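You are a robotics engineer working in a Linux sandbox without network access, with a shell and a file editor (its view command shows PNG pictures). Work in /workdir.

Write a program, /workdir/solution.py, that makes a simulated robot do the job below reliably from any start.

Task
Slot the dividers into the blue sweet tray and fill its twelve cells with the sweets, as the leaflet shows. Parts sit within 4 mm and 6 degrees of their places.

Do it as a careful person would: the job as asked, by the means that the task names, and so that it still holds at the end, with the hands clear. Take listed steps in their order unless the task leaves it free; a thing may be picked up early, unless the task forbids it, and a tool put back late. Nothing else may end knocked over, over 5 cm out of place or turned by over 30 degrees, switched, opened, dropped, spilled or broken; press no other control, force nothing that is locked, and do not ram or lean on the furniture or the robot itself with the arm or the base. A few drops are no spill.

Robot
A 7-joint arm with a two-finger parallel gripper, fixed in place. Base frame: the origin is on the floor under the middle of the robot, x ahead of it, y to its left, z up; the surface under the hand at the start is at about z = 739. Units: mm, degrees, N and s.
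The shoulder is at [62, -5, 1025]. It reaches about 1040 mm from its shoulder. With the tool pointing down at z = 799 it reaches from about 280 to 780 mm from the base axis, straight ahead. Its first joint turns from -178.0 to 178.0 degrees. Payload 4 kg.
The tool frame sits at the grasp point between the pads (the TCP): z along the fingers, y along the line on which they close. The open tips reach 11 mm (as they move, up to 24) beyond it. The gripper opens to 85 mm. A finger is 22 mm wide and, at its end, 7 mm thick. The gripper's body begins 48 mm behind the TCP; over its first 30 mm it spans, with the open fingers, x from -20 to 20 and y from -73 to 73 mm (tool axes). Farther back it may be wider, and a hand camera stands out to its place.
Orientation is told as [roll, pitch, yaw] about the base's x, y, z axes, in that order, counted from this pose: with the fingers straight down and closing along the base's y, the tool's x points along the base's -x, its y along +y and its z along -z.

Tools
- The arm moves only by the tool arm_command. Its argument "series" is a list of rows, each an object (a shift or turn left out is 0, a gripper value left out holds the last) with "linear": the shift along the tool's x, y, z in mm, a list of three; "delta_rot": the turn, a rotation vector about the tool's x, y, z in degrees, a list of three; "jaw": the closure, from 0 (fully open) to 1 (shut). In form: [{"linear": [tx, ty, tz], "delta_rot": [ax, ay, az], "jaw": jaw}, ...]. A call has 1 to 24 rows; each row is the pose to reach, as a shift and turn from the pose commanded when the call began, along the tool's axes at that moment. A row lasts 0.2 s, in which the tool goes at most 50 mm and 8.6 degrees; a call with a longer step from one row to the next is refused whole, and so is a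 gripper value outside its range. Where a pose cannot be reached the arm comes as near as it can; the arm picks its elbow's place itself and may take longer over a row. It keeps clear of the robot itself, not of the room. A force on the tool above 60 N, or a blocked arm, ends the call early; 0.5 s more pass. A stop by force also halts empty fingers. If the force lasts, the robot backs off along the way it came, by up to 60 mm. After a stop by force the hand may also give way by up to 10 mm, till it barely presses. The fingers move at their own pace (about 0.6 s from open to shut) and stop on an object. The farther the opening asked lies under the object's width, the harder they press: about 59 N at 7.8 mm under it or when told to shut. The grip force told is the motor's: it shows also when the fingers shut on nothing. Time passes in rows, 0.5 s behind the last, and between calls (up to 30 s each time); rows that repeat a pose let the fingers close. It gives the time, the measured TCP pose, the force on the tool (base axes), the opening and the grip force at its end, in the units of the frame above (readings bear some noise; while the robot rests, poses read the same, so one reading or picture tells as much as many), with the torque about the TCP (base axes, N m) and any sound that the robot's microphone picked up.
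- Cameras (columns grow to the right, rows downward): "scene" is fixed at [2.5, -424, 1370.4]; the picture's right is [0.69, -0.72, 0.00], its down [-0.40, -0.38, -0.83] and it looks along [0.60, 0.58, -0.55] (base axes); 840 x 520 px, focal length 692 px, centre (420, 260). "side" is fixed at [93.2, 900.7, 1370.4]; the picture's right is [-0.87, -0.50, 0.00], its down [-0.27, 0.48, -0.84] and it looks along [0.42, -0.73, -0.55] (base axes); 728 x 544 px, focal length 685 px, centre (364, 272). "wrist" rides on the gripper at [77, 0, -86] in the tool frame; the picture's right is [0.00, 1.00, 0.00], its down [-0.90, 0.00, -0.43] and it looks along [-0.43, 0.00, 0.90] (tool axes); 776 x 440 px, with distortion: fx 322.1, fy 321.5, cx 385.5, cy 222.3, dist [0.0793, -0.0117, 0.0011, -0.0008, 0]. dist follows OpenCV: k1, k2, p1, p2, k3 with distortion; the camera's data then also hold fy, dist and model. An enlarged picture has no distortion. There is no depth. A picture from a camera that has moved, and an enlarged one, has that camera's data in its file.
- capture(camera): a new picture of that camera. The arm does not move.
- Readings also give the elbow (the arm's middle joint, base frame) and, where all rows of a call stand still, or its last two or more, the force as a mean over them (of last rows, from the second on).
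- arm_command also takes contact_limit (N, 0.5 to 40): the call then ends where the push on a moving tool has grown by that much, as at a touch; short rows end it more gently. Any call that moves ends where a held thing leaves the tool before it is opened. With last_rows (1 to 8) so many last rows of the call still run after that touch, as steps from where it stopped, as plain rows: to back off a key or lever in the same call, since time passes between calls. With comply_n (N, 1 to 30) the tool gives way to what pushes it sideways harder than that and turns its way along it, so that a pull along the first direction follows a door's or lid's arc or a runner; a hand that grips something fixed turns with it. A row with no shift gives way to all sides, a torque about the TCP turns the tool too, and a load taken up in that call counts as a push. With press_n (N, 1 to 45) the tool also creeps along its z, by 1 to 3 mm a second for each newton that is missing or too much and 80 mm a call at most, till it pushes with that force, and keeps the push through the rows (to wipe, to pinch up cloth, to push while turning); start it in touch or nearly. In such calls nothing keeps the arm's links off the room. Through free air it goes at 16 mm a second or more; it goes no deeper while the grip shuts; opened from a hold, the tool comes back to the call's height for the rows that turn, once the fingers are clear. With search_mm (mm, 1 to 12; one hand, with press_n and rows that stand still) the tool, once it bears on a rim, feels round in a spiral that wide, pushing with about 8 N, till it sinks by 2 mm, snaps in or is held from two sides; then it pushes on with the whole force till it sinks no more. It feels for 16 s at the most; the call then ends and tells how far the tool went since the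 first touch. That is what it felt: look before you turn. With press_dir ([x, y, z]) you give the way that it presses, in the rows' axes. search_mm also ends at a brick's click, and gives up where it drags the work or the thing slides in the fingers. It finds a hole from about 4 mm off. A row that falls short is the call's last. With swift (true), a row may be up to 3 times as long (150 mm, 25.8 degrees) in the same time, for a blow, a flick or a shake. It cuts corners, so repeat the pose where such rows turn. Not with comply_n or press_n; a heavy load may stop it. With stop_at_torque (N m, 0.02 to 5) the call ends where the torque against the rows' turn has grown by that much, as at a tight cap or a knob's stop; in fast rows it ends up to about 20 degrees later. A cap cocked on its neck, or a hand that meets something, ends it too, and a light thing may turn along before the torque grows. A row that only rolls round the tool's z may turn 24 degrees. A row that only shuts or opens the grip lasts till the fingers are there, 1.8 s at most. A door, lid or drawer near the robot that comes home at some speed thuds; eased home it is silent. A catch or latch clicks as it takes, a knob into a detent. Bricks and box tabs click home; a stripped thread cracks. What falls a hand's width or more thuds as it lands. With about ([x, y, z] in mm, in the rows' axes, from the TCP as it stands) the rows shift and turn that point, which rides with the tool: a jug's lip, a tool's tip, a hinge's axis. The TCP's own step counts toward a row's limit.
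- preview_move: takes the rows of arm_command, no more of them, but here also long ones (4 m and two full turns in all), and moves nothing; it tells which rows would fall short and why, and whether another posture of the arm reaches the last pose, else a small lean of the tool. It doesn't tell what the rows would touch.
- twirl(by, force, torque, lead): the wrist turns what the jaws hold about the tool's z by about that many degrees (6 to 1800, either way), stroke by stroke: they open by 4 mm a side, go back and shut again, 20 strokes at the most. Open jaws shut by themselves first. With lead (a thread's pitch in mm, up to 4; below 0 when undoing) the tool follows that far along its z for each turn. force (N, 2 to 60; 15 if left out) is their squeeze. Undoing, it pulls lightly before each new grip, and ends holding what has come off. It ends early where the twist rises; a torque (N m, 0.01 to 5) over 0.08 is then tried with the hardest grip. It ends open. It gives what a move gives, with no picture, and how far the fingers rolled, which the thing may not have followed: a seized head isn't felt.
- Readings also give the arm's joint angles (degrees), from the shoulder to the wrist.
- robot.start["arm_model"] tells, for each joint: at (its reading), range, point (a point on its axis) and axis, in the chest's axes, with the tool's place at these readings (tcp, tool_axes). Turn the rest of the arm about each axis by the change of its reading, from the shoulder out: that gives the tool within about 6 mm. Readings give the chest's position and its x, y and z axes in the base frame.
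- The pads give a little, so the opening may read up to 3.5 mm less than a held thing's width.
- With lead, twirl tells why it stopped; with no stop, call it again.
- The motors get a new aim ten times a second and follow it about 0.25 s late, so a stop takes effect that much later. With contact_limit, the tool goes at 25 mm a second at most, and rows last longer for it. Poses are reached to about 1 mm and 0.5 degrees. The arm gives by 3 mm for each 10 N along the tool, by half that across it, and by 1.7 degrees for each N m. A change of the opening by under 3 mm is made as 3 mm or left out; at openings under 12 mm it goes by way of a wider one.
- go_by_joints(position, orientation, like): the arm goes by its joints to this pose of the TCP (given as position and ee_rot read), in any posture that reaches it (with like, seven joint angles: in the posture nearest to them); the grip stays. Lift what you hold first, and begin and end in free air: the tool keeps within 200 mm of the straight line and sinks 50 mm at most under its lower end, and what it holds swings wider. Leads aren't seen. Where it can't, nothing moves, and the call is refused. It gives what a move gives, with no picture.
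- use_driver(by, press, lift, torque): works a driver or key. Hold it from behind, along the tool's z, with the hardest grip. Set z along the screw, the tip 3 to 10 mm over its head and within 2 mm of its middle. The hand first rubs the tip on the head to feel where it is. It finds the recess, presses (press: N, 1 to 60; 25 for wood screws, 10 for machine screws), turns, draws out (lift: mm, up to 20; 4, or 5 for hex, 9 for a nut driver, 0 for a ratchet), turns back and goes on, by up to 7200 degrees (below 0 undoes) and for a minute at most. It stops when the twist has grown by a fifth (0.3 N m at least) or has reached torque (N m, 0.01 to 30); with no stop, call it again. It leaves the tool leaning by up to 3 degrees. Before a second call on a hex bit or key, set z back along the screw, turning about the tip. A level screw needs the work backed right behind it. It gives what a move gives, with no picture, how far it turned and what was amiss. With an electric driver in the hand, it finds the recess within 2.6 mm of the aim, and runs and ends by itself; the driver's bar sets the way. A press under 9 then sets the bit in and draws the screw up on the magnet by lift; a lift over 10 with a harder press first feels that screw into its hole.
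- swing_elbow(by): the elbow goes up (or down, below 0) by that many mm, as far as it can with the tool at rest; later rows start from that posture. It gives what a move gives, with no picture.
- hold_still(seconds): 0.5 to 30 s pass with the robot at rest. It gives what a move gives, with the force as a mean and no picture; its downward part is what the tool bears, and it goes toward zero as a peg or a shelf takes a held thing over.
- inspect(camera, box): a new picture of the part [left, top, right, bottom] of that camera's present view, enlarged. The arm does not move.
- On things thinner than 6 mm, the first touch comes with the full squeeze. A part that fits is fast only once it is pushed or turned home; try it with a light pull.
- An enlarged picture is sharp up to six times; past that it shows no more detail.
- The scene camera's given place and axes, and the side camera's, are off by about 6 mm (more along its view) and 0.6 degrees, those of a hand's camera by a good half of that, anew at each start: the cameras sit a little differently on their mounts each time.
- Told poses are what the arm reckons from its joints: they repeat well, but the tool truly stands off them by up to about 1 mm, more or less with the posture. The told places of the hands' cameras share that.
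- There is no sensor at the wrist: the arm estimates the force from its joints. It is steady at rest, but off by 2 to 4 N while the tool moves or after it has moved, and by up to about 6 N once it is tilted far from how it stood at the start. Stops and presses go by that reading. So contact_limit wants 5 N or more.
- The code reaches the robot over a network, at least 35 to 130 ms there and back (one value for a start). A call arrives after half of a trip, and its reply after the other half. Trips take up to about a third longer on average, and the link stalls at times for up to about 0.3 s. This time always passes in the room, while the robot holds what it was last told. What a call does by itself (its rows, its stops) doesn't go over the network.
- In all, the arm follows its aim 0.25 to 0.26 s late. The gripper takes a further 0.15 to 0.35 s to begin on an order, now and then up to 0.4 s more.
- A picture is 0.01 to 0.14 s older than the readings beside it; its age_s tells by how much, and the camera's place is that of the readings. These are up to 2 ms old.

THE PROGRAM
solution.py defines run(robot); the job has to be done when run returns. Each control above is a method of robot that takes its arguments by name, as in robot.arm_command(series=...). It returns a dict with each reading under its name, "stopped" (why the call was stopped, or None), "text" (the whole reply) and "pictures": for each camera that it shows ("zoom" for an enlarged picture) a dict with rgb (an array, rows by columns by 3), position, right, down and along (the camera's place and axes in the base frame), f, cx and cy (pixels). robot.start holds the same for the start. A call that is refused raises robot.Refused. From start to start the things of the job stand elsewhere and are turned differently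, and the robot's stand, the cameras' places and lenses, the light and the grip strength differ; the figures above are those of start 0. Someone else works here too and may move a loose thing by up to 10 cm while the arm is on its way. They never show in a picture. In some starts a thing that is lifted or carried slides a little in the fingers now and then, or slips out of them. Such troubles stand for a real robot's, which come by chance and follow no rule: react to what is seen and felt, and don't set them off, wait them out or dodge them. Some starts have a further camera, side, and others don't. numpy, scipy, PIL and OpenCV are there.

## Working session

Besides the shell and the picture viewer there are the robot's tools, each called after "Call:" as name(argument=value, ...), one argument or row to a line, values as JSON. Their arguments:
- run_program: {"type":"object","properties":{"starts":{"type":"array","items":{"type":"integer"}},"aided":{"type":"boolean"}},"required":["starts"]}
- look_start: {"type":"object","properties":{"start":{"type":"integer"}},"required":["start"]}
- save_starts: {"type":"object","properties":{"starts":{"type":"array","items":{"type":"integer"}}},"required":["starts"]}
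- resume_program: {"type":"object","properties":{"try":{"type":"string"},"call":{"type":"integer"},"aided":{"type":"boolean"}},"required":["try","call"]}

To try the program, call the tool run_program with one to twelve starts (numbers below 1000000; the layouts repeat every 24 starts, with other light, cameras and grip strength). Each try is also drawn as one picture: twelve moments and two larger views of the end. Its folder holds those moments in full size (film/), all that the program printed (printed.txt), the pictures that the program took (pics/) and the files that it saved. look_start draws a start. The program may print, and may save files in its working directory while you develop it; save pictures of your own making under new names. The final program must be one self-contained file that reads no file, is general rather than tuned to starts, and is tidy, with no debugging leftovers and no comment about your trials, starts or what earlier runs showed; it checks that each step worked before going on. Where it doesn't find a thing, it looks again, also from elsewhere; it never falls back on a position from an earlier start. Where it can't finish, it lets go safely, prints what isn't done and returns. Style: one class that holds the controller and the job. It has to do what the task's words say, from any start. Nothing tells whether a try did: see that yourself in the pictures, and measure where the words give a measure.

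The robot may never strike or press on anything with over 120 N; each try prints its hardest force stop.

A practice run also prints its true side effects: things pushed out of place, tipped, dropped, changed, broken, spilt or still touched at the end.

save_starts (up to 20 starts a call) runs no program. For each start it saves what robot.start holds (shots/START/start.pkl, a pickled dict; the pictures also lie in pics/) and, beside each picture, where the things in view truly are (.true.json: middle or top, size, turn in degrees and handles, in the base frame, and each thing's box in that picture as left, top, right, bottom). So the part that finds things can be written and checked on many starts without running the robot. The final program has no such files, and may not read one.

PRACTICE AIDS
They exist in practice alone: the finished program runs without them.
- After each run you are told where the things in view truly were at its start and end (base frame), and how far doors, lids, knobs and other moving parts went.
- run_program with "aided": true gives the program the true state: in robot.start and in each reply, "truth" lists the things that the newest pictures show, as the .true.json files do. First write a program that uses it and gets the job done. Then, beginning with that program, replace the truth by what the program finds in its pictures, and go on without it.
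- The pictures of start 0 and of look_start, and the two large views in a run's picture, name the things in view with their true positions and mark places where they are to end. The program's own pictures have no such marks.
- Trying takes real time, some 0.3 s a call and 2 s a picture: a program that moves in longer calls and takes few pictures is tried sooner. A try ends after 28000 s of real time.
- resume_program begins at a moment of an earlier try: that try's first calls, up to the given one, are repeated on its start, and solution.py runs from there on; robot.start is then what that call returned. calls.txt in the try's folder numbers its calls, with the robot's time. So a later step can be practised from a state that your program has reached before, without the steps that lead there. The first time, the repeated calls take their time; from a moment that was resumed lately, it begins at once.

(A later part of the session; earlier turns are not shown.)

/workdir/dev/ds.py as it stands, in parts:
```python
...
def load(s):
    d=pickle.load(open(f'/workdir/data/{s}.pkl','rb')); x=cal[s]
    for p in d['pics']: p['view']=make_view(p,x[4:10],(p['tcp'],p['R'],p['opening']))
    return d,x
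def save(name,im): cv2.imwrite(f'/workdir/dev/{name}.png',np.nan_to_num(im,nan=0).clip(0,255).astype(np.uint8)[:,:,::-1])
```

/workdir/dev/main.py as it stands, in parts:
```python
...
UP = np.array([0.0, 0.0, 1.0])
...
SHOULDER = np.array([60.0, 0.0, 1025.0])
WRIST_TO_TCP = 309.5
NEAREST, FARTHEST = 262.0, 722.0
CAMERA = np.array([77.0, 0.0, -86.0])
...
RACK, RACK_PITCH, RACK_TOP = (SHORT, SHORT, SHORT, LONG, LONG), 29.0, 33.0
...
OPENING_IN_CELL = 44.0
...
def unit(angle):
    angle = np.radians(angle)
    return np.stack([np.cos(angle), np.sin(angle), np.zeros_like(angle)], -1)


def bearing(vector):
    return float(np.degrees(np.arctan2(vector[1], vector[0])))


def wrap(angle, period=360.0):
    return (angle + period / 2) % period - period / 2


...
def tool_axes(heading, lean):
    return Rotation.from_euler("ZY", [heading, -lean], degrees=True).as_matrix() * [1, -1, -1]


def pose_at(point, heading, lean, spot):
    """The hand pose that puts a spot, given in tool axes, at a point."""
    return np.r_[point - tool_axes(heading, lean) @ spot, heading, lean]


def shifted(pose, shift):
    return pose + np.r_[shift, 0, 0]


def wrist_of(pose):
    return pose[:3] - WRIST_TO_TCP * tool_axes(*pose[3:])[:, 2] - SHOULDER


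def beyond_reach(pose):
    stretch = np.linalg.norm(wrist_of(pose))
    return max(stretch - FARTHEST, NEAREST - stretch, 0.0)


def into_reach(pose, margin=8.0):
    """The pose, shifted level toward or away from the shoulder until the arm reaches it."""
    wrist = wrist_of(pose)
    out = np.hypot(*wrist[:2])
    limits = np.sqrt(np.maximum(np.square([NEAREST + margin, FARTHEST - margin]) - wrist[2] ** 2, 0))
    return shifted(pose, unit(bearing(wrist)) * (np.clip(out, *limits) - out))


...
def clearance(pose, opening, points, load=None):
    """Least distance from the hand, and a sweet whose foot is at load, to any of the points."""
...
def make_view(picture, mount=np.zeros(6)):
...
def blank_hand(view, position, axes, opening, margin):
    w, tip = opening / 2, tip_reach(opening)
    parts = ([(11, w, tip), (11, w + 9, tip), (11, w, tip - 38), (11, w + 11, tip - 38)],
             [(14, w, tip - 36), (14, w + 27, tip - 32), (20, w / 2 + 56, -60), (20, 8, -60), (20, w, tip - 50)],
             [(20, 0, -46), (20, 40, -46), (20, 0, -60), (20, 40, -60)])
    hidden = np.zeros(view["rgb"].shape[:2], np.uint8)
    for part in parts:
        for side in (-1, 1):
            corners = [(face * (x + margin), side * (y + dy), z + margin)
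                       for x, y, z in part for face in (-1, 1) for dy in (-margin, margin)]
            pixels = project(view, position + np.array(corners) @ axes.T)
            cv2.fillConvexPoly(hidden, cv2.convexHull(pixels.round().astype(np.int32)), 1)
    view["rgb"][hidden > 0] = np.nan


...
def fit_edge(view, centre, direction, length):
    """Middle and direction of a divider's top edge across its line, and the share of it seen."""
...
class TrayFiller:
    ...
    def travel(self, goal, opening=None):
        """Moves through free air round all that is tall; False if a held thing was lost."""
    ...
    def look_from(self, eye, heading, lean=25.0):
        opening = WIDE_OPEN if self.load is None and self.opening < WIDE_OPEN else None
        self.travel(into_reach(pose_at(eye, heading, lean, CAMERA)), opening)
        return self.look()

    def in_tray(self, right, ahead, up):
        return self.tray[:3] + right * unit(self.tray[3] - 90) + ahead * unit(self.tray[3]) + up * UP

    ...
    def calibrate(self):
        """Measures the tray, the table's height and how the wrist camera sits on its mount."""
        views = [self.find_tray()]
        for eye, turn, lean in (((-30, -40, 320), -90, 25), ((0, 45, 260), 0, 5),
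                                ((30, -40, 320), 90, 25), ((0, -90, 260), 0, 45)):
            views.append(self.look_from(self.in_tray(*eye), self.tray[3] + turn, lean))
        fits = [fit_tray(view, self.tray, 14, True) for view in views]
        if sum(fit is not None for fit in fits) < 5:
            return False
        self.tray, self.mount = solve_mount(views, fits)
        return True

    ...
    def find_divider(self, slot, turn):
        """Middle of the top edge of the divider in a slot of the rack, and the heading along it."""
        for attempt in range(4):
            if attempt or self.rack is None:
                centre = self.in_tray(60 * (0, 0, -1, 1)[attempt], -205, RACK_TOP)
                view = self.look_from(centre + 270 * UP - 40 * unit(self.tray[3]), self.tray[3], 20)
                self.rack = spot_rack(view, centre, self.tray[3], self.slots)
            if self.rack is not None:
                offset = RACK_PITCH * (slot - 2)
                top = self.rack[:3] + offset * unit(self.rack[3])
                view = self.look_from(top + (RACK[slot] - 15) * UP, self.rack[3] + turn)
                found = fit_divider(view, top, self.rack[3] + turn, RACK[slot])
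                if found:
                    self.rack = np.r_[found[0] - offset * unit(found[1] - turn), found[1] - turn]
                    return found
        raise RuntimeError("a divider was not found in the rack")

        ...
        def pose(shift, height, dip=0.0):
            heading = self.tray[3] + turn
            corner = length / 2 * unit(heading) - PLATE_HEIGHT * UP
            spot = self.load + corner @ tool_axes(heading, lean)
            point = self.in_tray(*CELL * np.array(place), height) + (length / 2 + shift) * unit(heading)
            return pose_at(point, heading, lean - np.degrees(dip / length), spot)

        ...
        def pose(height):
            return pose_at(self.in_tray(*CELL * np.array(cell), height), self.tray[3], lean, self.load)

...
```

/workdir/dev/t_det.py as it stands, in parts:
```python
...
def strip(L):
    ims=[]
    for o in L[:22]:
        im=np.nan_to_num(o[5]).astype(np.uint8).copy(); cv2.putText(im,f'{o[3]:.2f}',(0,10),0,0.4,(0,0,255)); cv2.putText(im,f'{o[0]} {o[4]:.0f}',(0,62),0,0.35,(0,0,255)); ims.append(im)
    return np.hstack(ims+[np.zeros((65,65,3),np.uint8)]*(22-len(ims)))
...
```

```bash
        if not self.insert_divider(length, place, turn, lean, 2.0):
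            raise RuntimeError("a divider did not go in")
        self.load = None
        self.grip(20)
        self.rise(50, stride=15)
        self.slots.pop()
        if not self.divider_seated(self.find_tray(), length, place):
            raise RuntimeError("a divider is not seated")

    # ------------------------------------------------------------ sweets

    def survey(self):
        """Maps the loose sweets and all else that stands on the table."""
        self.rise(60)
        sightings, cloud = [], []
        right, ahead = unit(self.tray[3] - 90), unit(self.tray[3])
        for side, depth, lean in ((1, -230, 12), (1, 0, 35), (-1, 0, 35), (-1, -230, 12)):
            pose = into_reach(pose_at(self.in_tray(250 * side, depth, 360), self.tray[3], lean, CAMERA), 35)
            views = []
            for shift in (-55 * side * right, 0 * UP, (55 if depth else -55) * ahead):
                self.travel(shifted(pose, shift), WIDE_OPEN if self.opening < WIDE_OPEN else None)
                views.append(self.look())
                below = np.r_[views[-1]["eye"][:2], self.tray[2] + 20]
                sightings += spot_sweets(views[-1], below, 220, MARKS)
            cloud.append(relief([views[1], views[0], views[2]], self.tray[2], self.tray[3]))
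        self.sweets = []
        for score, kind, point in sorted(sightings, key=lambda sighting: -sighting[0]):
            alike = [other for _, sort, other in sightings if sort == kind and apart(other, point) < 12]
            if score > 0.7 and len(alike) > 1 and all(apart(sweet["foot"], point) > 25 for sweet in self.sweets):
                self.sweets.append({"kind": kind, "foot": np.median(alike, 0) - 20 * UP, "turn": None})
        self.sweets = [sweet for sweet in self.sweets if not self.over_tray(sweet["foot"])]
        cloud = np.vstack(cloud)
        cloud = cloud[(cKDTree(cloud).query_ball_point(cloud, 10, return_length=True) > 20) & ~self.over_tray(cloud, 6)]
        for sweet in self.sweets:
            cloud = cloud[apart(cloud, sweet["foot"]) > 31]
        cloud[:, 2] = np.maximum(cloud[:, 2] - self.tray[2], 8)
        leaflets = cloud[cloud[:, 2] > 100]
        cloud = np.vstack([cloud] + [leaflets + up * (UP + 0.45 * ahead) for up in range(20, 200, 20)])
        cloud = np.unique(np.round(cloud / 4), axis=0) * 4
        cloud = np.vstack([cloud - down * UP for down in (0, 15, 30, 45)])
        cloud = cloud[(cloud[:, 2] > 0) & (cloud[:, 2] < 300)]
        self.clutter = cloud[np.unique(np.round(cloud / 7), axis=0, return_index=True)[1]] + self.tray[2] * UP

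    def over_tray(self, points, margin=0.0):
        return (np.abs(self.tray_coordinates(points)[..., :2]) < TRAY_HALF + margin).all(-1)

    def obstacles(self, sweet):
        """Points on all that the hand has to miss as it takes this sweet."""
        points = [self.clutter]
        for height in (8, 20, 31):
            walls = grid(self.in_tray(0, 0, height), self.tray[3], TRAY_HALF, 5.0)
            points += [walls[0], walls[-1], walls[:, 0], walls[:, -1]]
            points += [other["foot"] + height * UP + 23 * unit(np.arange(0, 360, 15.0))
                       for other in self.sweets if other is not sweet]
        return np.vstack(points)

    def measure(self, view, kind, foot, half, hidden=2):
        """Foot and turn of the sweet near a foot, and its seeming size as a share of the true one."""
        _, radius, height = OUTLINES[kind]
        spots = spot_sweets(view, foot + (24 if kind == "square" else 20) * UP, half, [kind], hidden, 1.0)
        if not spots:
            return None
        centre = min((point for _, _, point in spots), key=lambda point: apart(point, foot))
        close = self.look_closer(view, centre, 2.2)
        centre = close["eye"] + (centre - close["eye"]) * (close["eye"][2] - foot[2] - height) / (close["eye"] - centre)[2]
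        centre, size, roughness, turn = fit_square(close, centre) if kind == "square" else fit_round(close, centre, kind)
        if roughness > 0.8 or abs(size / radius - 1) > 0.12:
            return None
        return centre - height * UP, turn, size / radius

    def plan_grasp(self, sweet, target):
        """The hand pose that takes a sweet with most room, and whether it can also place it."""
        kind, foot = sweet["kind"], sweet["foot"]
        points, out = self.obstacles(sweet), bearing(foot - SHOULDER)
        points = points[apart(points, foot) < 300]
        square = kind == "square" and sweet["turn"] is not None
        options = []
        for lean in range(5, 56, 5):
            spot = foot_in_hand(kind, lean)
            placing = pose_at(target, self.tray[3], lean, spot)
            fits = 10 <= lean <= 35 and not beyond_reach(shifted(placing, 50 * UP))
            for turn in np.arange(-90, 91, 15.0) + (wrap(sweet["turn"] - out, 15) if square else 0):
                pose = pose_at(foot, out + turn, lean, spot)
                askew = abs(wrap(out + turn - sweet["turn"], 90)) if square else 0
                excess = max(beyond_reach(pose), beyond_reach(shifted(pose, 50 * UP)))
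                if excess < 9:
                    room = min(clearance(shifted(pose, up * UP), self.span(sweet, pose) + 11, points) for up in (0, 50))
                    direct = fits and askew < 1
                    cost = (4 * max(12 - room, 0) + 30 * max(4 - room, 0) + 0.1 * abs(turn) + 0.3 * abs(lean - 15)
                            + 3 * excess + 40 * (not direct) + 0.3 * askew)
                    options.append((cost, pose, direct))
        if not options:
            raise RuntimeError(f"a {kind} lies out of reach")
        return min(options, key=lambda option: option[0])[1:]

    @staticmethod
    def span(sweet, pose):
        """A sweet's width between the jaws."""
        if sweet["kind"] != "square" or sweet["turn"] is None:
            return WIDTH[sweet["kind"]]
        return WIDTH["square"] * np.abs(unit(pose[3] - sweet["turn"])).sum()

    def take_sweet(self, sweet, target):
        """Lifts a sweet; returns whether it can go straight to the target, or None if not taken."""
        kind = sweet["kind"]
        pose, direct = self.plan_grasp(sweet, target)
        for _ in range(4):
            self.travel(shifted(pose, 50 * UP), opening=75)
            found = self.measure(self.look(), kind, sweet["foot"], 25, 4)
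            if found is None:
                return None
            sweet["foot"], sweet["turn"], _ = found
            earlier, (pose, direct) = pose, self.plan_grasp(sweet, target)
            if np.abs(pose - earlier).max() < 20:
                break
        self.travel(shifted(pose, 36 * UP), opening=self.span(sweet, pose) + 11)
        if self.move(pose, touch=6):
            for opening in np.arange(HOLD[kind] + self.span(sweet, pose) - WIDTH[kind], HOLD[kind] - 3.5, -3.1):
                self.grip(opening)
                if self.reading["grasp_force"] > 2:
                    self.load = foot_in_hand(kind, pose[4])
                    if self.move(shifted(pose, 46 * UP), stride=12):
                        return direct
                    break
        return None

    def held_sweet(self, view, kind):
        """Measures how the sweet sits in the hand; returns its turn against the jaws, or None."""
        position, axes = self.hand()
        foot = position + axes @ self.load
        found = self.measure(view, kind, foot, 14, 8)
        if found is None:
            return None
        seen, turn, size = found
        height = OUTLINES[kind][2] * UP
        if abs(size - 1) > 0.015:
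            seen = view["eye"] + (seen + height - view["eye"]) / size - height
        self.load = (seen - position) @ axes * [1, 0, 1]
        return wrap(turn - self.pose[3], 90) if kind == "square" else 0.0

    def relay(self, sweet):
        """Sets the held sweet down on a free spot nearer by, where it can be taken anew."""
        points, lean = self.obstacles(sweet), self.pose[4]
        toward = bearing(self.in_tray(0, -250, 0) - sweet["foot"])
        options = []
        for foot in grid(sweet["foot"] + 170 * unit(toward), toward, (120, 100), 20.0).reshape(-1, 3):
            if not self.over_tray(foot, 30) and self.tray_coordinates(foot)[1] > -230:
                for turn in (-30, 0, 30):
                    pose = pose_at(foot, bearing(foot - SHOULDER) + turn, lean, self.load)
                    room = clearance(pose, self.opening + 14, points, self.load)
                    cost = (4 * max(20 - room, 0) + 0.3 * max(apart(foot, SHOULDER) - 760, 0) + 0.05 * abs(turn)
                            + 0.03 * apart(foot, sweet["foot"]) + 10 * beyond_reach(pose))
                    options.append((cost, foot, pose))
        _, foot, pose = min(options, key=lambda option: option[0])
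        if not self.travel(shifted(pose, 46 * UP)) or self.held_sweet(self.look(), sweet["kind"]) is None:
            return False
        self.move(pose_at(foot + UP, *pose[3:], self.load), touch=6)
        self.release(self.opening + 14)
        sweet["foot"], sweet["turn"] = foot, None
        return True

    def release(self, opening):
        self.load = None
        self.grip(opening)
        self.rise(50, stride=10)

    def put_sweet(self, kind, cell):
        """Carries the held sweet to its cell and sets it down there."""
        def pose(height):
            return pose_at(self.in_tray(*CELL * np.array(cell), height), self.tray[3], lean, self.load)

        lean = self.pose[4]
        for _ in range(2):
            hover = pose(46)
            past_rim = self.tray_coordinates(hover[:3] + tool_axes(*hover[3:]) @ CAMERA)[1] - TRAY_HALF[1] + 10
            if not self.travel(shifted(hover, -max(past_rim, 0) * unit(self.tray[3]))):
                return False
            view = self.look()
            if self.track_tray(view):
                break
        if self.held_sweet(view, kind) is None or not self.move(pose(37)):
            return False
        self.move(pose(TRAY_FLOOR + 1), touch=6)
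        if self.held_sweet(self.look(), kind) is not None and apart(pose(0), self.pose) > 1.5:
            self.move(pose(TRAY_FLOOR + 1), touch=6)
        self.release(min(OPENING_IN_CELL, WIDTH[kind] + 4))
        return True

    def sweet_placed(self, view, kind, cell):
        target = self.in_tray(*CELL * np.array(cell), TRAY_FLOOR)
        found = self.measure(view, kind, target, 14, 6)
        if found is None:
            return False
        return apart(found[0], target) < 3 and (kind != "square" or abs(wrap(found[1] - self.tray[3], 90)) < 4.5)

    def fill(self, kind, cell):
        for _ in range(6):
            target = self.in_tray(*CELL * np.array(cell), TRAY_FLOOR)
            if not any(sweet["kind"] == kind for sweet in self.sweets):
                self.survey()
                continue
            sweet = min((sweet for sweet in self.sweets if sweet["kind"] == kind), key=lambda s: apart(s["foot"], target))
            direct = self.take_sweet(sweet, target)
            if direct is False and self.relay(sweet):
                continue
            if direct and self.put_sweet(kind, cell):
                self.sweets = [other for other in self.sweets if other is not sweet]
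                self.grip(75)
                view = self.look()
                self.track_tray(view)
                self.sweet_placed(view, kind, cell)
                return
            self.release(min(self.opening + 12, WIDE_OPEN))
            self.survey()
        raise RuntimeError(f"a {kind} could not be put in its cell")

    # ------------------------------------------------------------ the job

    def run(self):
        try:
            if not any(self.calibrate() for _ in range(3)):
                raise RuntimeError("the tray could not be measured")
            for length, place in DIVIDERS:
                self.slot_divider(length, place)
            for kind, cells in FILLING.items():
                for cell in cells:
                    self.fill(kind, cell)
            self.find_tray()
        except (RuntimeError, self.robot.Refused) as trouble:
            print("Not done:", trouble)


def run(robot):
    TrayFiller(robot).run()
E
cat > dev/dbg.py <<'E'
import sys,time,pickle,traceback,functools
import numpy as np, main
from main import *
np.set_printoptions(precision=1,suppress=True,linewidth=250)
cv2.setNumThreads(1)
LOG=open('log.txt','w'); depth=[0]
def say(*a): print(' '*depth[0]+' '.join(fmt(x) for x in a),file=LOG,flush=True)
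def fmt(x):
    if isinstance(x,dict): return 'view' if 'rgb' in x else '{'+' '.join(fmt(v) for v in x.values())+'}'
    if isinstance(x,(tuple,list)): return '('+' '.join(fmt(v) for v in x)+')'
    if isinstance(x,np.ndarray): return str(x.round(1)) if x.size<8 else f'<{len(x)}>'
    if isinstance(x,(float,np.floating)): return f'{x:.3g}' if abs(x)<10 else f'{x:.1f}'
    return str(x)
class Spy:
    def __init__(s,r): s.r=r; s.start=r.start; s.Refused=r.Refused; s.n=0; s.job=None; s.old=None
    def __getattr__(s,name):
        def call(**k):
            r=getattr(s.r,name)(**k); s.n+=name!='preview_move'
            if 'position' in r:
                say(f'#{s.n}',name[:3],len(k.get('series',[])),'t',r['time_s'],np.array(r['position']),'F',np.array(r['ft_force']),'op',r['opening'],r['grasp_force'],'j',np.array(r['joint angles']).astype(int),('STOP '+r['stopped'][:60]) if r['stopped'] else '',*['SHORT '+l for l in r['text'].split('\n') if 'out of reach' in l],*['SOUND '+l for l in r['text'].split('\n') if 'sound' in l or 'heard' in l])
            elif name in('capture','inspect'):
                say(f'#{s.n}',name,k['camera']); s.truth(r)
                j=s.job; pickle.dump(dict(pic={k:(v if k!='rgb' else cv2.imencode('.png',v)[1]) for k,v in list(r['pictures'].values())[0].items()},hand=j.hand(),opening=j.reading['opening'],mount=j.mount,tray=j.tray,load=j.load,truth=r.get('truth')),open(f'v{s.n}.pkl','wb')) if KEEP else 0
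            return r
        return call
    def truth(s,r):
        T=r.get('truth'); j=s.job
        if not T: return
        p,R=j.hand()
        for t in T:
            c=np.array(t['centre'])
            if 'tray' in t['name']: s.tray=t
            elif j.load is not None and np.linalg.norm(c-p)<42: say('   HELD',t['name'],(c-p)@R,'tilt',t['tilt'],'yaw',wrap(t['yaw']-j.pose[3],90))
KEEP=False
def trace(f,name):
    @functools.wraps(f)
    def g(*a,**k):
        say('>',name,*[x for x in a if not isinstance(x,TrayFiller)]); depth[0]+=1
        try: r=f(*a,**k)
        finally: depth[0]-=1
        j=a[0]; ex=[]
        if name in('track_tray','find_tray','calibrate'):
            ex=[j.tray]; t=j.robot.__dict__.get('tray')
            if t: ex+=['err',j.tray-np.r_[t['centre'][:2],t['foot_top_z'][0],t['yaw']+90]]
        if name=='held_sweet': ex=['load',j.load]
        if name=='survey': ex=[len(j.sweets),[(s['kind'],j.tray_coordinates(s['foot'])[:2].astype(int)) for s in j.sweets],len(j.clutter)]; pickle.dump((j.clutter,j.sweets,j.tray),open('survey.pkl','wb'))
        if name=='plan_grasp': ex=['room',clearance(r[0],j.span(a[1],r[0])+11,j.obstacles(a[1])),'turn',r[0][3]-bearing(r[0][:3]-SHOULDER)]
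        if name=='measure' and r: ex=['off',(r[0]-a[3])]
        say('<',name,r,*ex); return r
    return g
QUIET='hand hand_pose move arrived grip rise view_of look look_closer look_from in_tray tray_coordinates over_tray obstacles span run travel'.split()
def go(robot,body=None,keep=False):
    global KEEP; KEEP=keep
    for n,f in list(vars(TrayFiller).items()):
        if callable(f) and not isinstance(f,staticmethod) and not n.startswith('_') and n not in QUIET: setattr(TrayFiller,n,trace(f,n))
    for n in ('fit_divider','spot_rack'): setattr(main,n,trace(getattr(main,n),n))
    spy=Spy(robot); job=spy.job=TrayFiller(spy); t0=time.time()
    try: body(job) if body else job.run()
    except Exception: say(traceback.format_exc()); print(traceback.format_exc()[-600:])
    print('real',round(time.time()-t0),'cpu',round(time.process_time()))
E
cat > solution.py <<'E'
import sys; sys.path.insert(0,'/workdir/dev')
def run(robot):
    import dbg; dbg.go(robot,keep=True)
E
df -h /workdir | tail -1; python -c "import sys; sys.path.insert(0,'dev'); import main"
```

```text
/dev/vda        252G  3.3G   78G   5% /
```

Call:
run_program(
  starts=[0,7],
  aided=true,
)

```text
start 0: the program ran to its end; ended at 83 s after 33 calls; force stops 0; side effects: none; picture: runs/013_start0/film.png
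truly, at the start (base frame, mm): blue sweet tray middle [654.0, 212.0, 754.0], turned -83.0 degrees; long divider middle [479.0, 218.0, 758.0], turned -93.0 degrees; long divider middle [508.0, 216.0, 758.0], turned -93.0 degrees; short divider middle [392.0, 223.0, 758.0], turned -93.0 degrees; short divider middle [421.0, 222.0, 758.0], turned -93.0 degrees; short divider middle [450.0, 220.0, 758.0], turned -93.0 degrees; coconut tart middle [432.0, 479.0, 750.0], turned -123.0 degrees; coconut drop middle [719.0, 446.0, 753.0], turned -111.0 degrees; pink coconut square middle [506.0, 498.0, 753.0], turned 100.0 degrees; coconut tart middle [412.0, 382.0, 750.0], turned 124.0 degrees; pink coconut square middle [541.0, 410.0, 753.0], turned 34.0 degrees; tamarind ball middle [643.0, 407.0, 754.0], turned -31.0 degrees; tamarind ball middle [784.0, -73.0, 754.0], turned 123.0 degrees; pink coconut square middle [405.0, 69.0, 753.0], turned 32.0 degrees; coconut tart middle [403.0, -67.0, 750.0], turned 72.0 degrees; pink coconut square middle [523.0, -81.0, 753.0], turned -7.0 degrees
truly, at the end (base frame, mm): blue sweet tray middle [654.0, 212.0, 754.0], turned -83.0 degrees; long divider middle [479.0, 218.0, 758.0], turned -93.0 degrees; long divider middle [508.0, 216.0, 758.0], turned -93.0 degrees; short divider middle [392.0, 223.0, 758.0], turned -93.0 degrees; short divider middle [421.0, 222.0, 758.0], turned -93.0 degrees; short divider middle [450.0, 220.0, 758.0], turned -93.0 degrees; coconut tart middle [432.0, 479.0, 750.0], turned -123.0 degrees; coconut drop middle [719.0, 446.0, 753.0], turned -111.0 degrees; pink coconut square middle [506.0, 498.0, 753.0], turned 100.0 degrees; coconut tart middle [412.0, 382.0, 750.0], turned 124.0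 degrees; pink coconut square middle [541.0, 410.0, 753.0], turned 34.0 degrees; tamarind ball middle [643.0, 407.0, 754.0], turned -31.0 degrees; tamarind ball middle [784.0, -73.0, 754.0], turned 123.0 degrees; pink coconut square middle [405.0, 69.0, 753.0], turned 32.0 degrees; coconut tart middle [403.0, -67.0, 750.0], turned 72.0 degrees; pink coconut square middle [523.0, -81.0, 753.0], turned -7.0 degrees
Not done: a divider was not found in the rack
real 55 cpu 7

start 7: the program ran to its end; ended at 65 s after 28 calls; force stops 0; side effects: none; picture: runs/013_start7/film.png
truly, at the start (base frame, mm): blue sweet tray middle [689.0, 327.0, 753.0], turned -80.0 degrees; long divider middle [526.0, 297.0, 757.0], turned -68.0 degrees; long divider middle [553.0, 308.0, 757.0], turned -68.0 degrees; short divider middle [445.0, 265.0, 757.0], turned -68.0 degrees; short divider middle [472.0, 276.0, 757.0], turned -68.0 degrees; short divider middle [499.0, 286.0, 757.0], turned -68.0 degrees; coconut tart middle [451.0, 540.0, 749.0], turned -59.0 degrees; coconut drop middle [564.0, 509.0, 752.0], turned 48.0 degrees; pink coconut square middle [428.0, 421.0, 752.0], turned -121.0 degrees; coconut tart middle [842.0, 544.0, 749.0], turned 42.0 degrees; pink coconut square middle [648.0, 589.0, 752.0], turned 26.0 degrees; tamarind ball middle [672.0, 528.0, 753.0], turned -66.0 degrees; tamarind ball middle [616.0, 77.0, 753.0], turned 112.0 degrees; pink coconut square middle [785.0, 159.0, 752.0], turned -88.0 degrees; coconut tart middle [531.0, 100.0, 749.0], turned 177.0 degrees; pink coconut square middle [732.0, 54.0, 752.0], turned -68.0 degrees
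truly, at the end (base frame, mm): blue sweet tray middle [689.0, 327.0, 753.0], turned -80.0 degrees; long divider middle [526.0, 297.0, 757.0], turned -68.0 degrees; long divider middle [553.0, 308.0, 757.0], turned -68.0 degrees; short divider middle [445.0, 265.0, 757.0], turned -68.0 degrees; short divider middle [472.0, 276.0, 757.0], turned -68.0 degrees; short divider middle [499.0, 286.0, 757.0], turned -68.0 degrees; coconut tart middle [451.0, 540.0, 749.0], turned -59.0 degrees; coconut drop middle [564.0, 509.0, 752.0], turned 48.0 degrees; pink coconut square middle [428.0, 421.0, 752.0], turned -121.0 degrees; coconut tart middle [842.0, 544.0, 749.0], turned 42.0 degrees; pink coconut square middle [648.0, 589.0, 752.0], turned 26.0 degrees; tamarind ball middle [672.0, 528.0, 753.0], turned -66.0 degrees; tamarind ball middle [616.0, 77.0, 753.0], turned 112.0 degrees; pink coconut square middle [785.0, 159.0, 752.0], turned -88.0 degrees; coconut tart middle [531.0, 100.0, 749.0], turned 177.0 degrees; pink coconut square middle [732.0, 54.0, 752.0], turned -68.0 degrees
Not done: a divider was not found in the rack
real 47 cpu 6
```

```bash
cd /workdir; head -40 runs/013_start0/log.txt | cut -c1-200; ls runs/013_start0 runs/013_start0/pics | head -50 | tr '\n' ' '
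```

```text
> calibrate
 > find_tray
  #1 capture scene
  > take_posture 19.0
   #2 go_ 0 t 8.3 [ 466.4  139.7 1045. ] F [-1.1 -0.5 -0.5] op 85.2 0 j [20 17  2 86  0 76  1] 
  < take_posture None
  #3 arm 6 t 10.1 [555.9 189.2 948.4] F [-0.1  0.6 -2.2] op 85.2 0 j [ 31  21   8 105   8  30 -23] 
  #4 capture wrist
  #5 arm 2 t 11.3 [576.9 202.9 948.4] F [-0.7  0.8 -1.2] op 85.2 0 j [ 31  24   8 100   7  31 -23] 
  #6 capture wrist
 < find_tray view [660.4 214.1 735.7   7.1] err [ 6.4  2.1 -3.3  0.1]
 #7 arm 17 t 15.4 [613.1 272.  945.4] F [-2.4 -1.8 -0.4] op 85.2 0 j [  45   59   33   36   -4   97 -108] 
 #8 capture wrist
 #9 arm 17 t 19.5 [636.1 210.8 903.8] F [-1.2  0.3 -0.3] op 85.2 0 j [ 21  44   2  67  -1  63 -12] 
 #10 capture wrist
 #11 arm 17 t 23.6 [628.6 146.2 945.6] F [-1.2  1.2 -0.5] op 85.2 0.1 j [-14  47 -34  65   0  70  87] 
 #12 capture wrist
 #13 arm 17 t 27.7 [577.8 203.6 880.6] F [-1.7 -0.3 -0.7] op 85.2 0.1 j [ 15  33 -19 123 -53 -32  38] 
 #14 capture wrist
< calibrate True [654.4 211.5 739.6   7.1] err [ 0.4 -0.5  0.6  0.1]
> slot_divider 242.0 (0 0.5)
 > take_divider 4 90.0 0
  > find_divider 4 90.0
   #15 arm 8 t 30.5 [368.4 175.7 935.3] F [-0.4  0.1  0.7] op 85.2 0 j [ -16   11  -61  128 -140  -36  113] 
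   #16 capture wrist
   > spot_rack view [450.9 186.  772.6] 7.14 (0 1 2 3 4)
   < spot_rack [449.8 219.2 772.6  -3.3]
   #17 arm 15 t 36.5 [490.9 181.6 893.7] F [-1.4  0.1  0.3] op 85.2 0.1 j [ -16  104 -140  108  -86 -117  175]  SHORT out of reach, approached as far as the arm can: row 13 (row 13: joint 6, 7 at its 
   #18 arm 6 t 38.3 [ 410.8  171.  1013.9] F [-2.  -2.4 -0.3] op 85.2 0 j [ -27   79 -134  110 -112 -102  163] 
   > take_posture 22.3
    #19 go_ 0 t 52.2 [ 457.7  162.5 1044.6] F [-0.2 -0.1 -1.8] op 85.2 0.2 j [20 17 -1 86  0 76  0] 
   < take_posture None
   #20 arm 13 t 55.4 [506.1 182.7 889. ] F [-0.6 -0.2  1.2] op 85.2 0.1 j [ -9  33 -24 102 -16  42  88] 
   #21 capture wrist
   > fit_divider view [507.7 215.9 772.6] 86.7 242.0
   < fit_divider None
   #22 arm 15 t 59.3 [368.8 175.8 935.9] F [-0.8 -0.5 -0.3] op 85.2 0 j [ 68   4  32 130  15  29 -41] 
   #23 capture wrist
   > spot_rack view [450.9 186.  772.6] 7.14 (0 1 2 3 4)
   < spot_rack [449.8 219.2 772.6  -3.3]
runs/013_start0: calls.txt film film.png log.txt pics printed.txt solution.py v1.pkl v10.pkl v12.pkl v14.pkl v16.pkl v21.pkl v23.pkl v25.pkl v27.pkl v29.pkl v31.pkl v33.pkl v4.pkl v6.pkl v8.pkl  runs/013_start0/pics: 000_scene.json 000_scene.png 000_side.json 000_side.png 000_wrist.json 000_wrist.png 001_scene.json 001_scene.png 005_wrist.json 005_wrist.png 007_wrist.json 007_wrist.png 010_wrist.json 010_wrist.png 012_wrist.json 012_wrist.png 015_wrist.json 015_wrist.png 017_wrist.json 017_wrist.png 020_wrist.json 020_wrist.png 027_wrist.json 027_wrist.png 030_wrist.json 
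```

```bash
cd /workdir/dev; cat > rv.py <<'E'
import sys,pickle,glob,time; sys.path.insert(0,'/workdir/dev')
from main import *
np.set_printoptions(precision=2,suppress=True,linewidth=200)
def rv(run,n,blank=True):
    d=pickle.load(open(f'/workdir/runs/{run}/v{n}.pkl','rb')); p=d['pic']; p['rgb']=cv2.imdecode(p['rgb'],1)
    v=make_view(p,d['mount'] if np.linalg.norm(p['position']-d['hand'][0])<200 else np.zeros(6))
    if blank: blank_hand(v,*d['hand'],d['opening'],1.0)
    return v,d
def save(name,im): cv2.imwrite(f'/workdir/dev/{name}.png',np.nan_to_num(im,nan=0).clip(0,255).astype(np.uint8)[:,:,::-1])
def show(items,cols=2,w=776):
    ims=[]
    for run,n in items:
        im=rv(run,n,False)[1]['pic']['rgb']; im=cv2.resize(im,(w,w*440//776),interpolation=cv2.INTER_AREA); cv2.putText(im,f'{run} {n}',(2,12),0,0.45,(255,255,0)); ims.append(im)
    ims+=[ims[0]*0]*(-len(ims)%cols); save('a',np.vstack([np.hstack(ims[i:i+cols]) for i in range(0,len(ims),cols)]))
if __name__=='__main__':
    show([(sys.argv[1],int(n)) for n in sys.argv[4:]],int(sys.argv[2]),int(sys.argv[3]))
E
python rv.py 013_start0 1 776 21; python -c "
from rv import *
v,d=rv('013_start0',21); print(fit_edge(v,np.array([507.7,215.9,772.6]),86.7,242.))"
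```

```text
(array([507.88, 215.89, 772.6 ]), np.float64(86.68534905436894), np.float64(0.987012987012987))
```

View /workdir/dev/a.png

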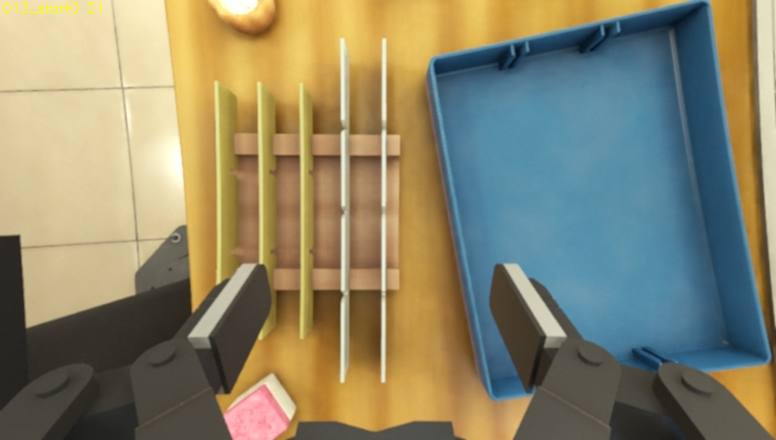

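```bash
cd /workdir/dev; cat > ed.py <<'E'
def edit(*pairs,f='/workdir/dev/main.py'):
    s=open(f).read()
    for a,b in zip(pairs[::2],pairs[1::2]):
        assert s.count(a)==1,(s.count(a),a); s=s.replace(a,b)
    open(f,'w').write(s); compile(s,f,'exec')
def redef(name,text,f='/workdir/dev/main.py'):
    import ast
    s=open(f).read(); n=[n for n in ast.walk(ast.parse(s)) if isinstance(n,ast.FunctionDef) and n.name==name and n.col_offset<=4]; assert len(n)==1,name
    L=s.split('\n'); n=n[0]; a=min([n.lineno]+[d.lineno for d in n.decorator_list])-1
    s='\n'.join(L[:a]+(text.strip('\n').split('\n') if text else [])+L[n.end_lineno+(0 if text else 1):]); open(f,'w').write(s); compile(s,f,'exec')
E
python - <<'E'
from ed import *
edit('(20, 0, -46), (20, 40, -46)','(20, 0, -49), (20, 40, -49)',
'''def beyond_reach(pose):
    stretch = np.linalg.norm(wrist_of(pose))
    return max(stretch - FARTHEST, NEAREST - stretch, 0.0)
''','''def wrist_bend(pose):
    """How much steeper the tool points than the forearm, with the elbow up."""
    wrist, tool = wrist_of(pose), tool_axes(*pose[3:])[:, 2]
    stretch = np.linalg.norm(wrist)
    forearm = np.arccos(np.clip((FOREARM ** 2 + stretch ** 2 - UPPER_ARM ** 2) / (2 * FOREARM * stretch), -1, 1))
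    return np.degrees(np.arctan2(-tool[2], tool @ unit(bearing(wrist))) - forearm + np.arcsin(wrist[2] / stretch))


def beyond_reach(pose):
    stretch = np.linalg.norm(wrist_of(pose))
    return max(stretch - FARTHEST, NEAREST - stretch, LEAST_BEND - wrist_bend(pose), 0.0)
''',
'''WRIST_TO_TCP = 309.5
NEAREST, FARTHEST = 262.0, 722.0''','''UPPER_ARM, FOREARM, WRIST_TO_TCP = 420.8, 314.4, 309.5
NEAREST, FARTHEST, LEAST_BEND = 262.0, 722.0, 13.0''',
'''        self.travel(into_reach(pose_at(eye, heading, lean, CAMERA)), opening)
''','''        while lean > 0 and wrist_bend(pose_at(eye, heading, lean, CAMERA)) < LEAST_BEND + 5:
            lean -= 1
        self.travel(into_reach(pose_at(eye, heading, lean, CAMERA)), opening)
''',
'''        for eye, turn, lean in (((-30, -40, 320), -90, 25), ((0, 45, 260), 0, 5),
                                ((30, -40, 320), 90, 25), ((0, -90, 260), 0, 45)):
''','''        side = 1 if wrap(bearing(self.tray[:3] - SHOULDER) - self.tray[3]) > 0 else -1
        for eye, turn, lean in (((-30 * side, -40, 320), -90 * side, 25), ((0, 45, 260), 0, 5),
                                ((90 * side, -30, 260), 90 * side, 42), ((30 * side, -40, 320), 90 * side, 25)):
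''',
'''            pose = into_reach(pose_at(self.in_tray(250 * side, depth, 360), self.tray[3], lean, CAMERA), 35)
''','''            pose = into_reach(pose_at(self.in_tray(250 * side, depth, 360), self.tray[3], lean, CAMERA), 45)
''',
'((1, -230, 12), (1, 0, 35), (-1, 0, 35), (-1, -230, 12))','((1, -200, 10), (1, 0, 33), (-1, 0, 33), (-1, -200, 10))',
'for lean in range(5, 56, 5):','for lean in range(-10, 56, 5):',
'''            fits = 10 <= lean <= 35 and not beyond_reach(shifted(placing, 50 * UP))
''','''            fits = (lean <= 35 and max(beyond_reach(placing), beyond_reach(shifted(placing, 50 * UP))) < 3
                    and (lean >= 15 or clearance(placing, OPENING_IN_CELL, self.clutter) > 12))
''',
'view = self.look_from(top + (RACK[slot] - 15) * UP, self.rack[3] + turn)','view = self.look_from(top + (RACK[slot] - 5) * UP - 6 * unit(self.rack[3] + turn), self.rack[3] + turn)',
'view = self.look_from(centre + 270 * UP - 40 * unit(self.tray[3]), self.tray[3], 20)','view = self.look_from(centre + 290 * UP - 15 * unit(self.tray[3]), self.tray[3], 20)')
E
```

```text
(no output)
```

Call:
run_program(
  starts=[0],
  aided=true,
)

```text
start 0: the program ran to its end; ended at 615 s after 456 calls; force stops 0; side effects: sweet0 broken; picture: runs/014_start0/film.png
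truly, at the start (base frame, mm): blue sweet tray middle [654.0, 212.0, 754.0], turned -83.0 degrees; long divider middle [479.0, 218.0, 758.0], turned -93.0 degrees; long divider middle [508.0, 216.0, 758.0], turned -93.0 degrees; short divider middle [392.0, 223.0, 758.0], turned -93.0 degrees; short divider middle [421.0, 222.0, 758.0], turned -93.0 degrees; short divider middle [450.0, 220.0, 758.0], turned -93.0 degrees; coconut tart middle [432.0, 479.0, 750.0], turned -123.0 degrees; coconut drop middle [719.0, 446.0, 753.0], turned -111.0 degrees; pink coconut square middle [506.0, 498.0, 753.0], turned 100.0 degrees; coconut tart middle [412.0, 382.0, 750.0], turned 124.0 degrees; pink coconut square middle [541.0, 410.0, 753.0], turned 34.0 degrees; tamarind ball middle [643.0, 407.0, 754.0], turned -31.0 degrees; tamarind ball middle [784.0, -73.0, 754.0], turned 123.0 degrees; pink coconut square middle [405.0, 69.0, 753.0], turned 32.0 degrees; coconut tart middle [403.0, -67.0, 750.0], turned 72.0 degrees; pink coconut square middle [523.0, -81.0, 753.0], turned -7.0 degrees
truly, at the end (base frame, mm): blue sweet tray middle [684.0, 219.0, 754.0], turned -90.0 degrees; long divider middle [657.0, 235.0, 771.0], turned -90.0 degrees; long divider middle [715.0, 220.0, 757.0], turned -90.0 degrees; short divider middle [686.0, 167.0, 762.0], turned 165.0 degrees; short divider middle [687.0, 288.0, 774.0], turned 165.0 degrees; short divider middle [686.0, 227.0, 767.0], turned 165.0 degrees; coconut tart middle [625.0, 322.0, 754.0], turned 176.0 degrees; coconut drop middle [719.0, 446.0, 753.0], turned -111.0 degrees; pink coconut square middle [678.0, 315.0, 757.0], turned 87.0 degrees; coconut tart middle [754.0, 311.0, 754.0], turned 45.0 degrees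; pink coconut square middle [745.0, 243.0, 757.0], turned -3.0 degrees; tamarind ball middle [643.0, 407.0, 754.0], turned -31.0 degrees; tamarind ball middle [784.0, -73.0, 754.0], turned 123.0 degrees; pink coconut square middle [637.0, 217.0, 757.0], turned -1.0 degrees; coconut tart middle [625.0, 125.0, 754.0], turned 161.0 degrees; pink coconut square middle [686.0, 129.0, 757.0], turned 90.0 degrees
Not done: a square could not be put in its cell
real 618 cpu 79
```

```bash
cd /workdir; grep -n "> fill\|STOP\|SHORT\|SOUND\|< survey\|< sweet_placed\|< divider_s" runs/014_start0/log.txt | cut -c1-330 | head -40
```

```text
45:  #26 arm 20 t 50.5 [685.6 215.6 777.6] F [-1.6 -0.9  0.1] op 2.4 53.2 j [ 11  64 -21  50  20  67  68] STOP stopped in row 20: the force on the tool changed by as much 
54: < divider_seated True
76:  #40 arm 20 t 77.0 [624.3 209.5 777.6] F [ 0.1 -2.5  0.7] op 2.4 54.1 j [  9  57 -23  69  23  58  61] STOP stopped in row 20: the force on the tool changed by as much 
85: < divider_seated True
107:  #54 arm 20 t 104.9 [655.3 212.8 777.2] F [-0.8  0.  -0.1] op 2.4 53.1 j [ 17  58  -4  61   4  60 -15] STOP stopped in row 20: the force on the tool changed by as much 
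116: < divider_seated True
138:  #68 arm 20 t 130.3 [648.  274.3 777.4] F [-0.2 -3.2  1.1] op 2.4 52.9 j [ 22  61  -6  55   6  63 -21] STOP stopped in row 19: the force on the tool changed by as much 
147: < divider_seated True
169:  #82 arm 20 t 155.9 [664.1 152.1 777.7] F [ 0.2 -1.   0.4] op 2.4 52.8 j [  9  57  -9  64   9  58 -12] STOP stopped in row 20: the force on the tool changed by as much 
178: < divider_seated True
180:> fill tart (-1.5 1)
206: < survey None 12 ((square [ 275 -170]) (square [ 113 -268]) (ball [-193   11]) (square [-208  -90]) (ball [299  91]) (drop [-223   89]) (drop [ 187 -189]) (tart [231 -82]) (tart [ 248 -285]) (tart [-197 -222]) (tart [-289 -190]) (square [-300 -118])) 6027
243: < survey None 12 ((square [-207  -91]) (square [ 276 -168]) (square [ 113 -268]) (ball [-193   10]) (ball [299  90]) (drop [-224   88]) (drop [ 187 -189]) (tart [231 -82]) (tart [-134 -221]) (tart [ 248 -285]) (tart [-290 -191]) (square [-300 -116])) 6088
256:  #143 arm 1 t 232.3 [420.3 315.8 767.8] F [-1.   1.1 -0.3] op 37.9 2.9 j [ 28  40  -9 113 -10  14  46] STOP stopped in row 1: the held thing left the tool; the commande
273:  #150 arm 2 t 240.7 [702.3 311.9 789.4] F [-1.6  0.  -0.2] op 37.9 3.3 j [ 38  60  23  59 -20  49  -9] STOP stopped in row 1: the force on the tool changed by as much a
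299: < sweet_placed False
301:> fill tart (1.5 1)
328:  #171 arm 2 t 266.9 [725.5 129.8 789.2] F [-0.8 -1.9 -1.6] op 37.9 3 j [ 20  54  18  71 -21  41  10] STOP stopped in row 1: the force on the tool changed by as much a
335:  #174 arm 2 t 268.2 [725.1 129.5 789.2] F [-0.2 -0.6 -1.2] op 37.9 2.3 j [ 20  54  18  72 -21  40  10] STOP stopped in row 1: the force on the tool changed by as much a
353: < sweet_placed False
355:> fill tart (-1.5 -1)
368:  #187 arm 1 t 285.4 [430.1 475.6 766.8] F [-0.5 -1.4  0.9] op 37.7 1.1 j [ 56  48   7  90 -11  26   9] STOP stopped in row 1: the held thing left the tool; the commande
407: < sweet_placed False
409:> fill tart (1.5 -1)
438:  #213 arm 2 t 320.8 [603.8 106.8 789.4] F [-1.6 -1.  -0.5] op 36.7 3.4 j [ 17  42   9 100 -14  22  10] STOP stopped in row 1: the force on the tool changed by as much a
460: < sweet_placed True
462:> fill square (-0.5 1)
491:  #232 arm 2 t 345.1 [703.3 247.5 786.4] F [-2.9  0.  -0.5] op 34.8 7.3 j [ 29  56  15  67 -14  42  -4] STOP stopped in row 1: the force on the tool changed by as much a
517: < sweet_placed False
519:> fill square (-1.5 0)
568:  #262 arm 2 t 380.3 [684.  302.2 781.8] F [-1.  -0.5 -1.6] op 35.3 8.3 j [ 37  58  18  65 -12  44 -21] STOP stopped in row 2: the force on the tool changed by as much a
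596: < sweet_placed False
598:> fill square (1.5 0)
658: < sweet_placed True
660:> fill square (0.5 -1)
737: < survey None 4 ((ball [-188  -41]) (ball [291  97]) (drop [-226   33]) (drop [ 213 -194])) 7727
763: < survey None 4 ((ball [-187  -41]) (ball [290  97]) (drop [-226   33]) (drop [ 213 -194])) 7582
789: < survey None 4 ((ball [-187  -40]) (ball [291  97]) (drop [-227   33]) (drop [ 212 -194])) 7761
815: < survey None 4 ((ball [-187  -41]) (ball [291  96]) (drop [-227   32]) (drop [ 213 -194])) 7733
841: < survey None 4 ((ball [-188  -41]) (ball [291  96]) (drop [-227   32]) (drop [ 213 -194])) 7463
```

View /workdir/runs/014_start0/film.png

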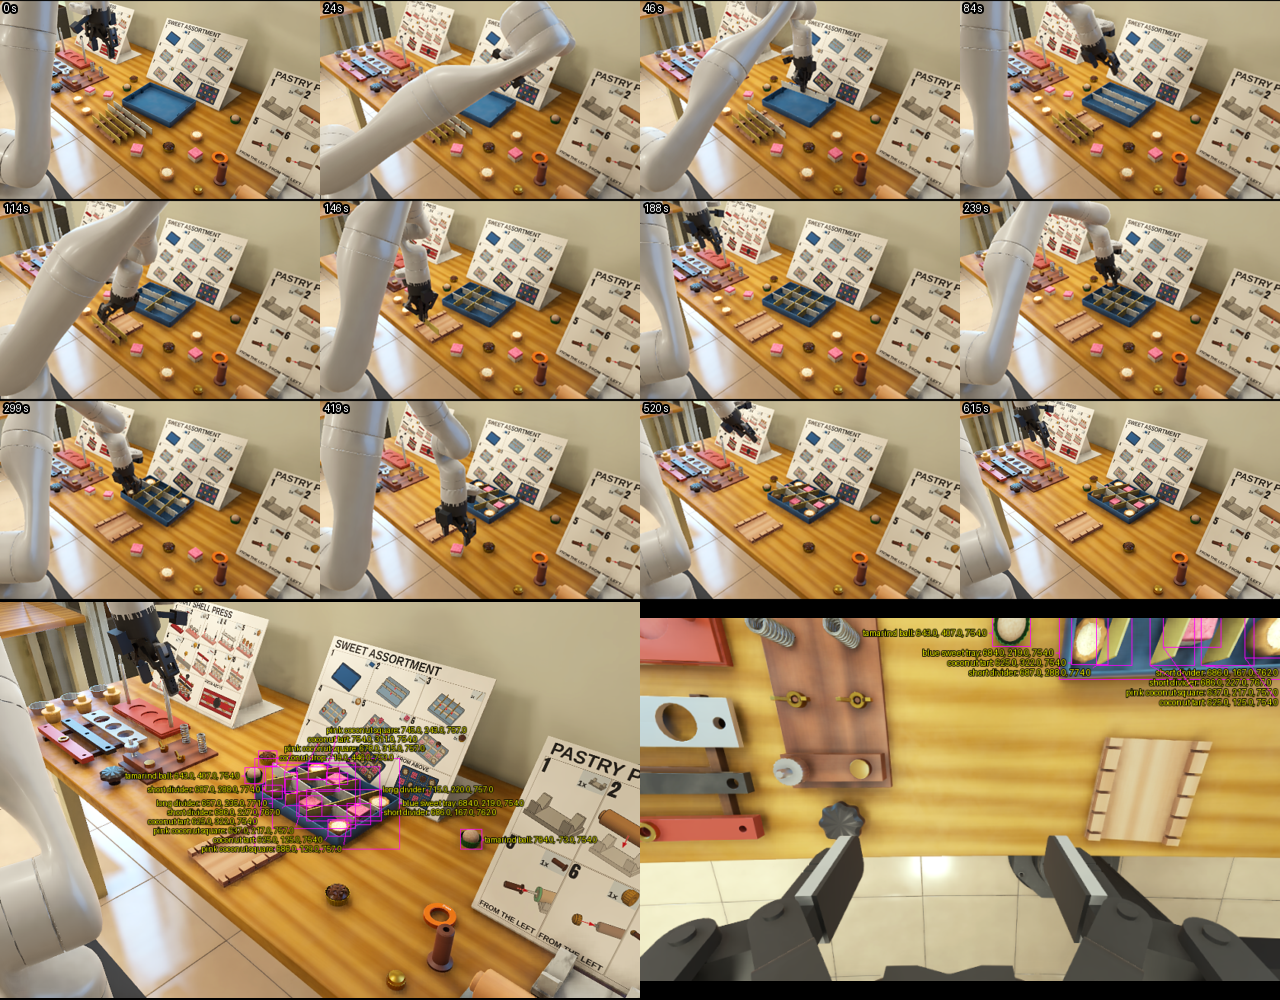

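```bash
cd /workdir; sed -n '207,217p;244,299p' runs/014_start0/log.txt | cut -c1-170 | grep -v "> "
```

```text
  < plan_grasp ([409.4 379.4 767.5  47.4  15. ] True) room 30.9 turn 0
  #111 arm 11 t 192.5 [409.2 378.9 817.9] F [-0.7 -0.6 -1.7] op 75.1 0.1 j [ 44  35  -4 107   7  22  -6] 
  #112 capture wrist
  < measure None
 < take_sweet None
  #113 arm 1 t 193.8 [409.2 378.9 818. ] F [-0.5 -0.6 -1.5] op 85.2 0.1 j [ 44  35  -4 107   7  22  -6] 
 < release None
  < plan_grasp ([419.2 316.6 767.5  71.6  15. ] True) room 16.3 turn 30.2
  #138 arm 15 t 226.2 [419.3 317.  818. ] F [-0.3 -0.6 -1.4] op 75.1 0 j [ 30  34  -8 111 -10  22  44] 
  #139 capture wrist
   #140 inspect wrist
  < measure ([421.4 319.8 738.6] 0 1) off [ 0.9 -0.8  0. ]
  < plan_grasp ([420.1 315.9 767.5  71.5  15. ] True) room 15.3 turn 30.2
  #141 arm 5 t 228.2 [420.5 315.7 803.3] F [ 0.3 -1.7  0.4] op 55.2 0 j [ 29  35  -8 112 -10  20  45] 
  #142 arm 3 t 230.4 [420.5 315.4 767.8] F [-0.5  1.3 -2.2] op 55.2 0 j [ 28  40  -9 113 -10  14  46] 
  #143 arm 1 t 232.3 [420.3 315.8 767.8] F [-1.   1.1 -0.3] op 37.9 2.9 j [ 28  40  -9 113 -10  14  46] STOP stopped in row 1: the held thing left the tool; the commande
  #144 arm 1 t 233.1 [420.3 315.7 767.8] F [-0.8  1.2 -1.8] op 37.9 2.6 j [ 28  40  -9 113 -10  14  45] 
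  #145 arm 5 t 234.7 [420.1 316.  813.6] F [-0.5 -1.6 -1.3] op 37.9 3.1 j [ 29  34  -8 111 -10  21  44] 
 < take_sweet True
  #146 arm 12 t 237.7 [677.4 308.  813.4] F [-1.2 -0.9 -0.7] op 37.9 3 j [ 40  55  24  65 -20  48  -9] 
  #147 capture wrist
     HELD coconut tart [ 0.1 -0.4 18. ] tilt 0 yaw -38.9
  < track_tray True [656.1 213.6 738.6   7. ] err [ 0.1 -0.4 -0.4 -0. ]
    #148 inspect wrist
       HELD coconut tart [-0.9 -0.5 17.8] tilt 0 yaw -38.9
   < measure ([681.8 308.8 784.5] 0 0.974) off [0.4 0.2 0. ]
  < held_sweet 0 load [-5.1 -0.  31.8]
  #149 arm 2 t 238.9 [702.1 311.2 807.4] F [-0.7 -1.1 -1. ] op 37.9 2.7 j [ 38  59  24  59 -20  51  -9] 
  #150 arm 2 t 240.7 [702.3 311.9 789.4] F [-1.6  0.  -0.2] op 37.9 3.3 j [ 38  60  23  59 -20  49  -9] STOP stopped in row 1: the force on the tool changed by as much a
  #151 capture wrist
     HELD coconut tart [ 0.2 -0.5 18. ] tilt 0 yaw -39.1
    #152 inspect wrist
       HELD coconut tart [ 0.2 -0.5 18. ] tilt 0 yaw -39.1
   < measure ([705.6 312.5 757.4] 0 1) off [0.  0.3 0. ]
  < held_sweet 0 load [-5.  -0.  31.8]
   #153 arm 1 t 242.1 [702.2 311.9 789.2] F [-1.6 -0.2 -1.3] op 44.4 0.1 j [ 38  60  23  59 -20  49  -9] 
   #154 arm 4 t 243.5 [702.1 311.  812.4] F [-1.4 -0.4 -1. ] op 44.4 0.1 j [ 38  58  23  59 -19  50  -9] 
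  < release None
 < put_sweet True
 #155 arm 1 t 244.7 [702.1 311.1 812.3] F [-1.5 -0.5 -1.2] op 75.1 0.1 j [ 38  58  23  59 -19  50  -9] 
 #156 capture wrist
   #157 arm 11 t 247.6 [572.6 203.5 947.1] F [ 0.6 -0.4 -1. ] op 85.2 0.1 j [ 47  25  29 102 -11  31  -6] 
   #158 capture wrist
  < find_tray view [656.2 213.5 738.6   7. ] err [ 0.2 -0.5 -0.4 -0. ]
 < track_tray False [656.2 213.5 738.6   7. ] err [ 0.2 -0.5 -0.4 -0. ]
   #159 inspect wrist
  < measure None
 < sweet_placed False
```

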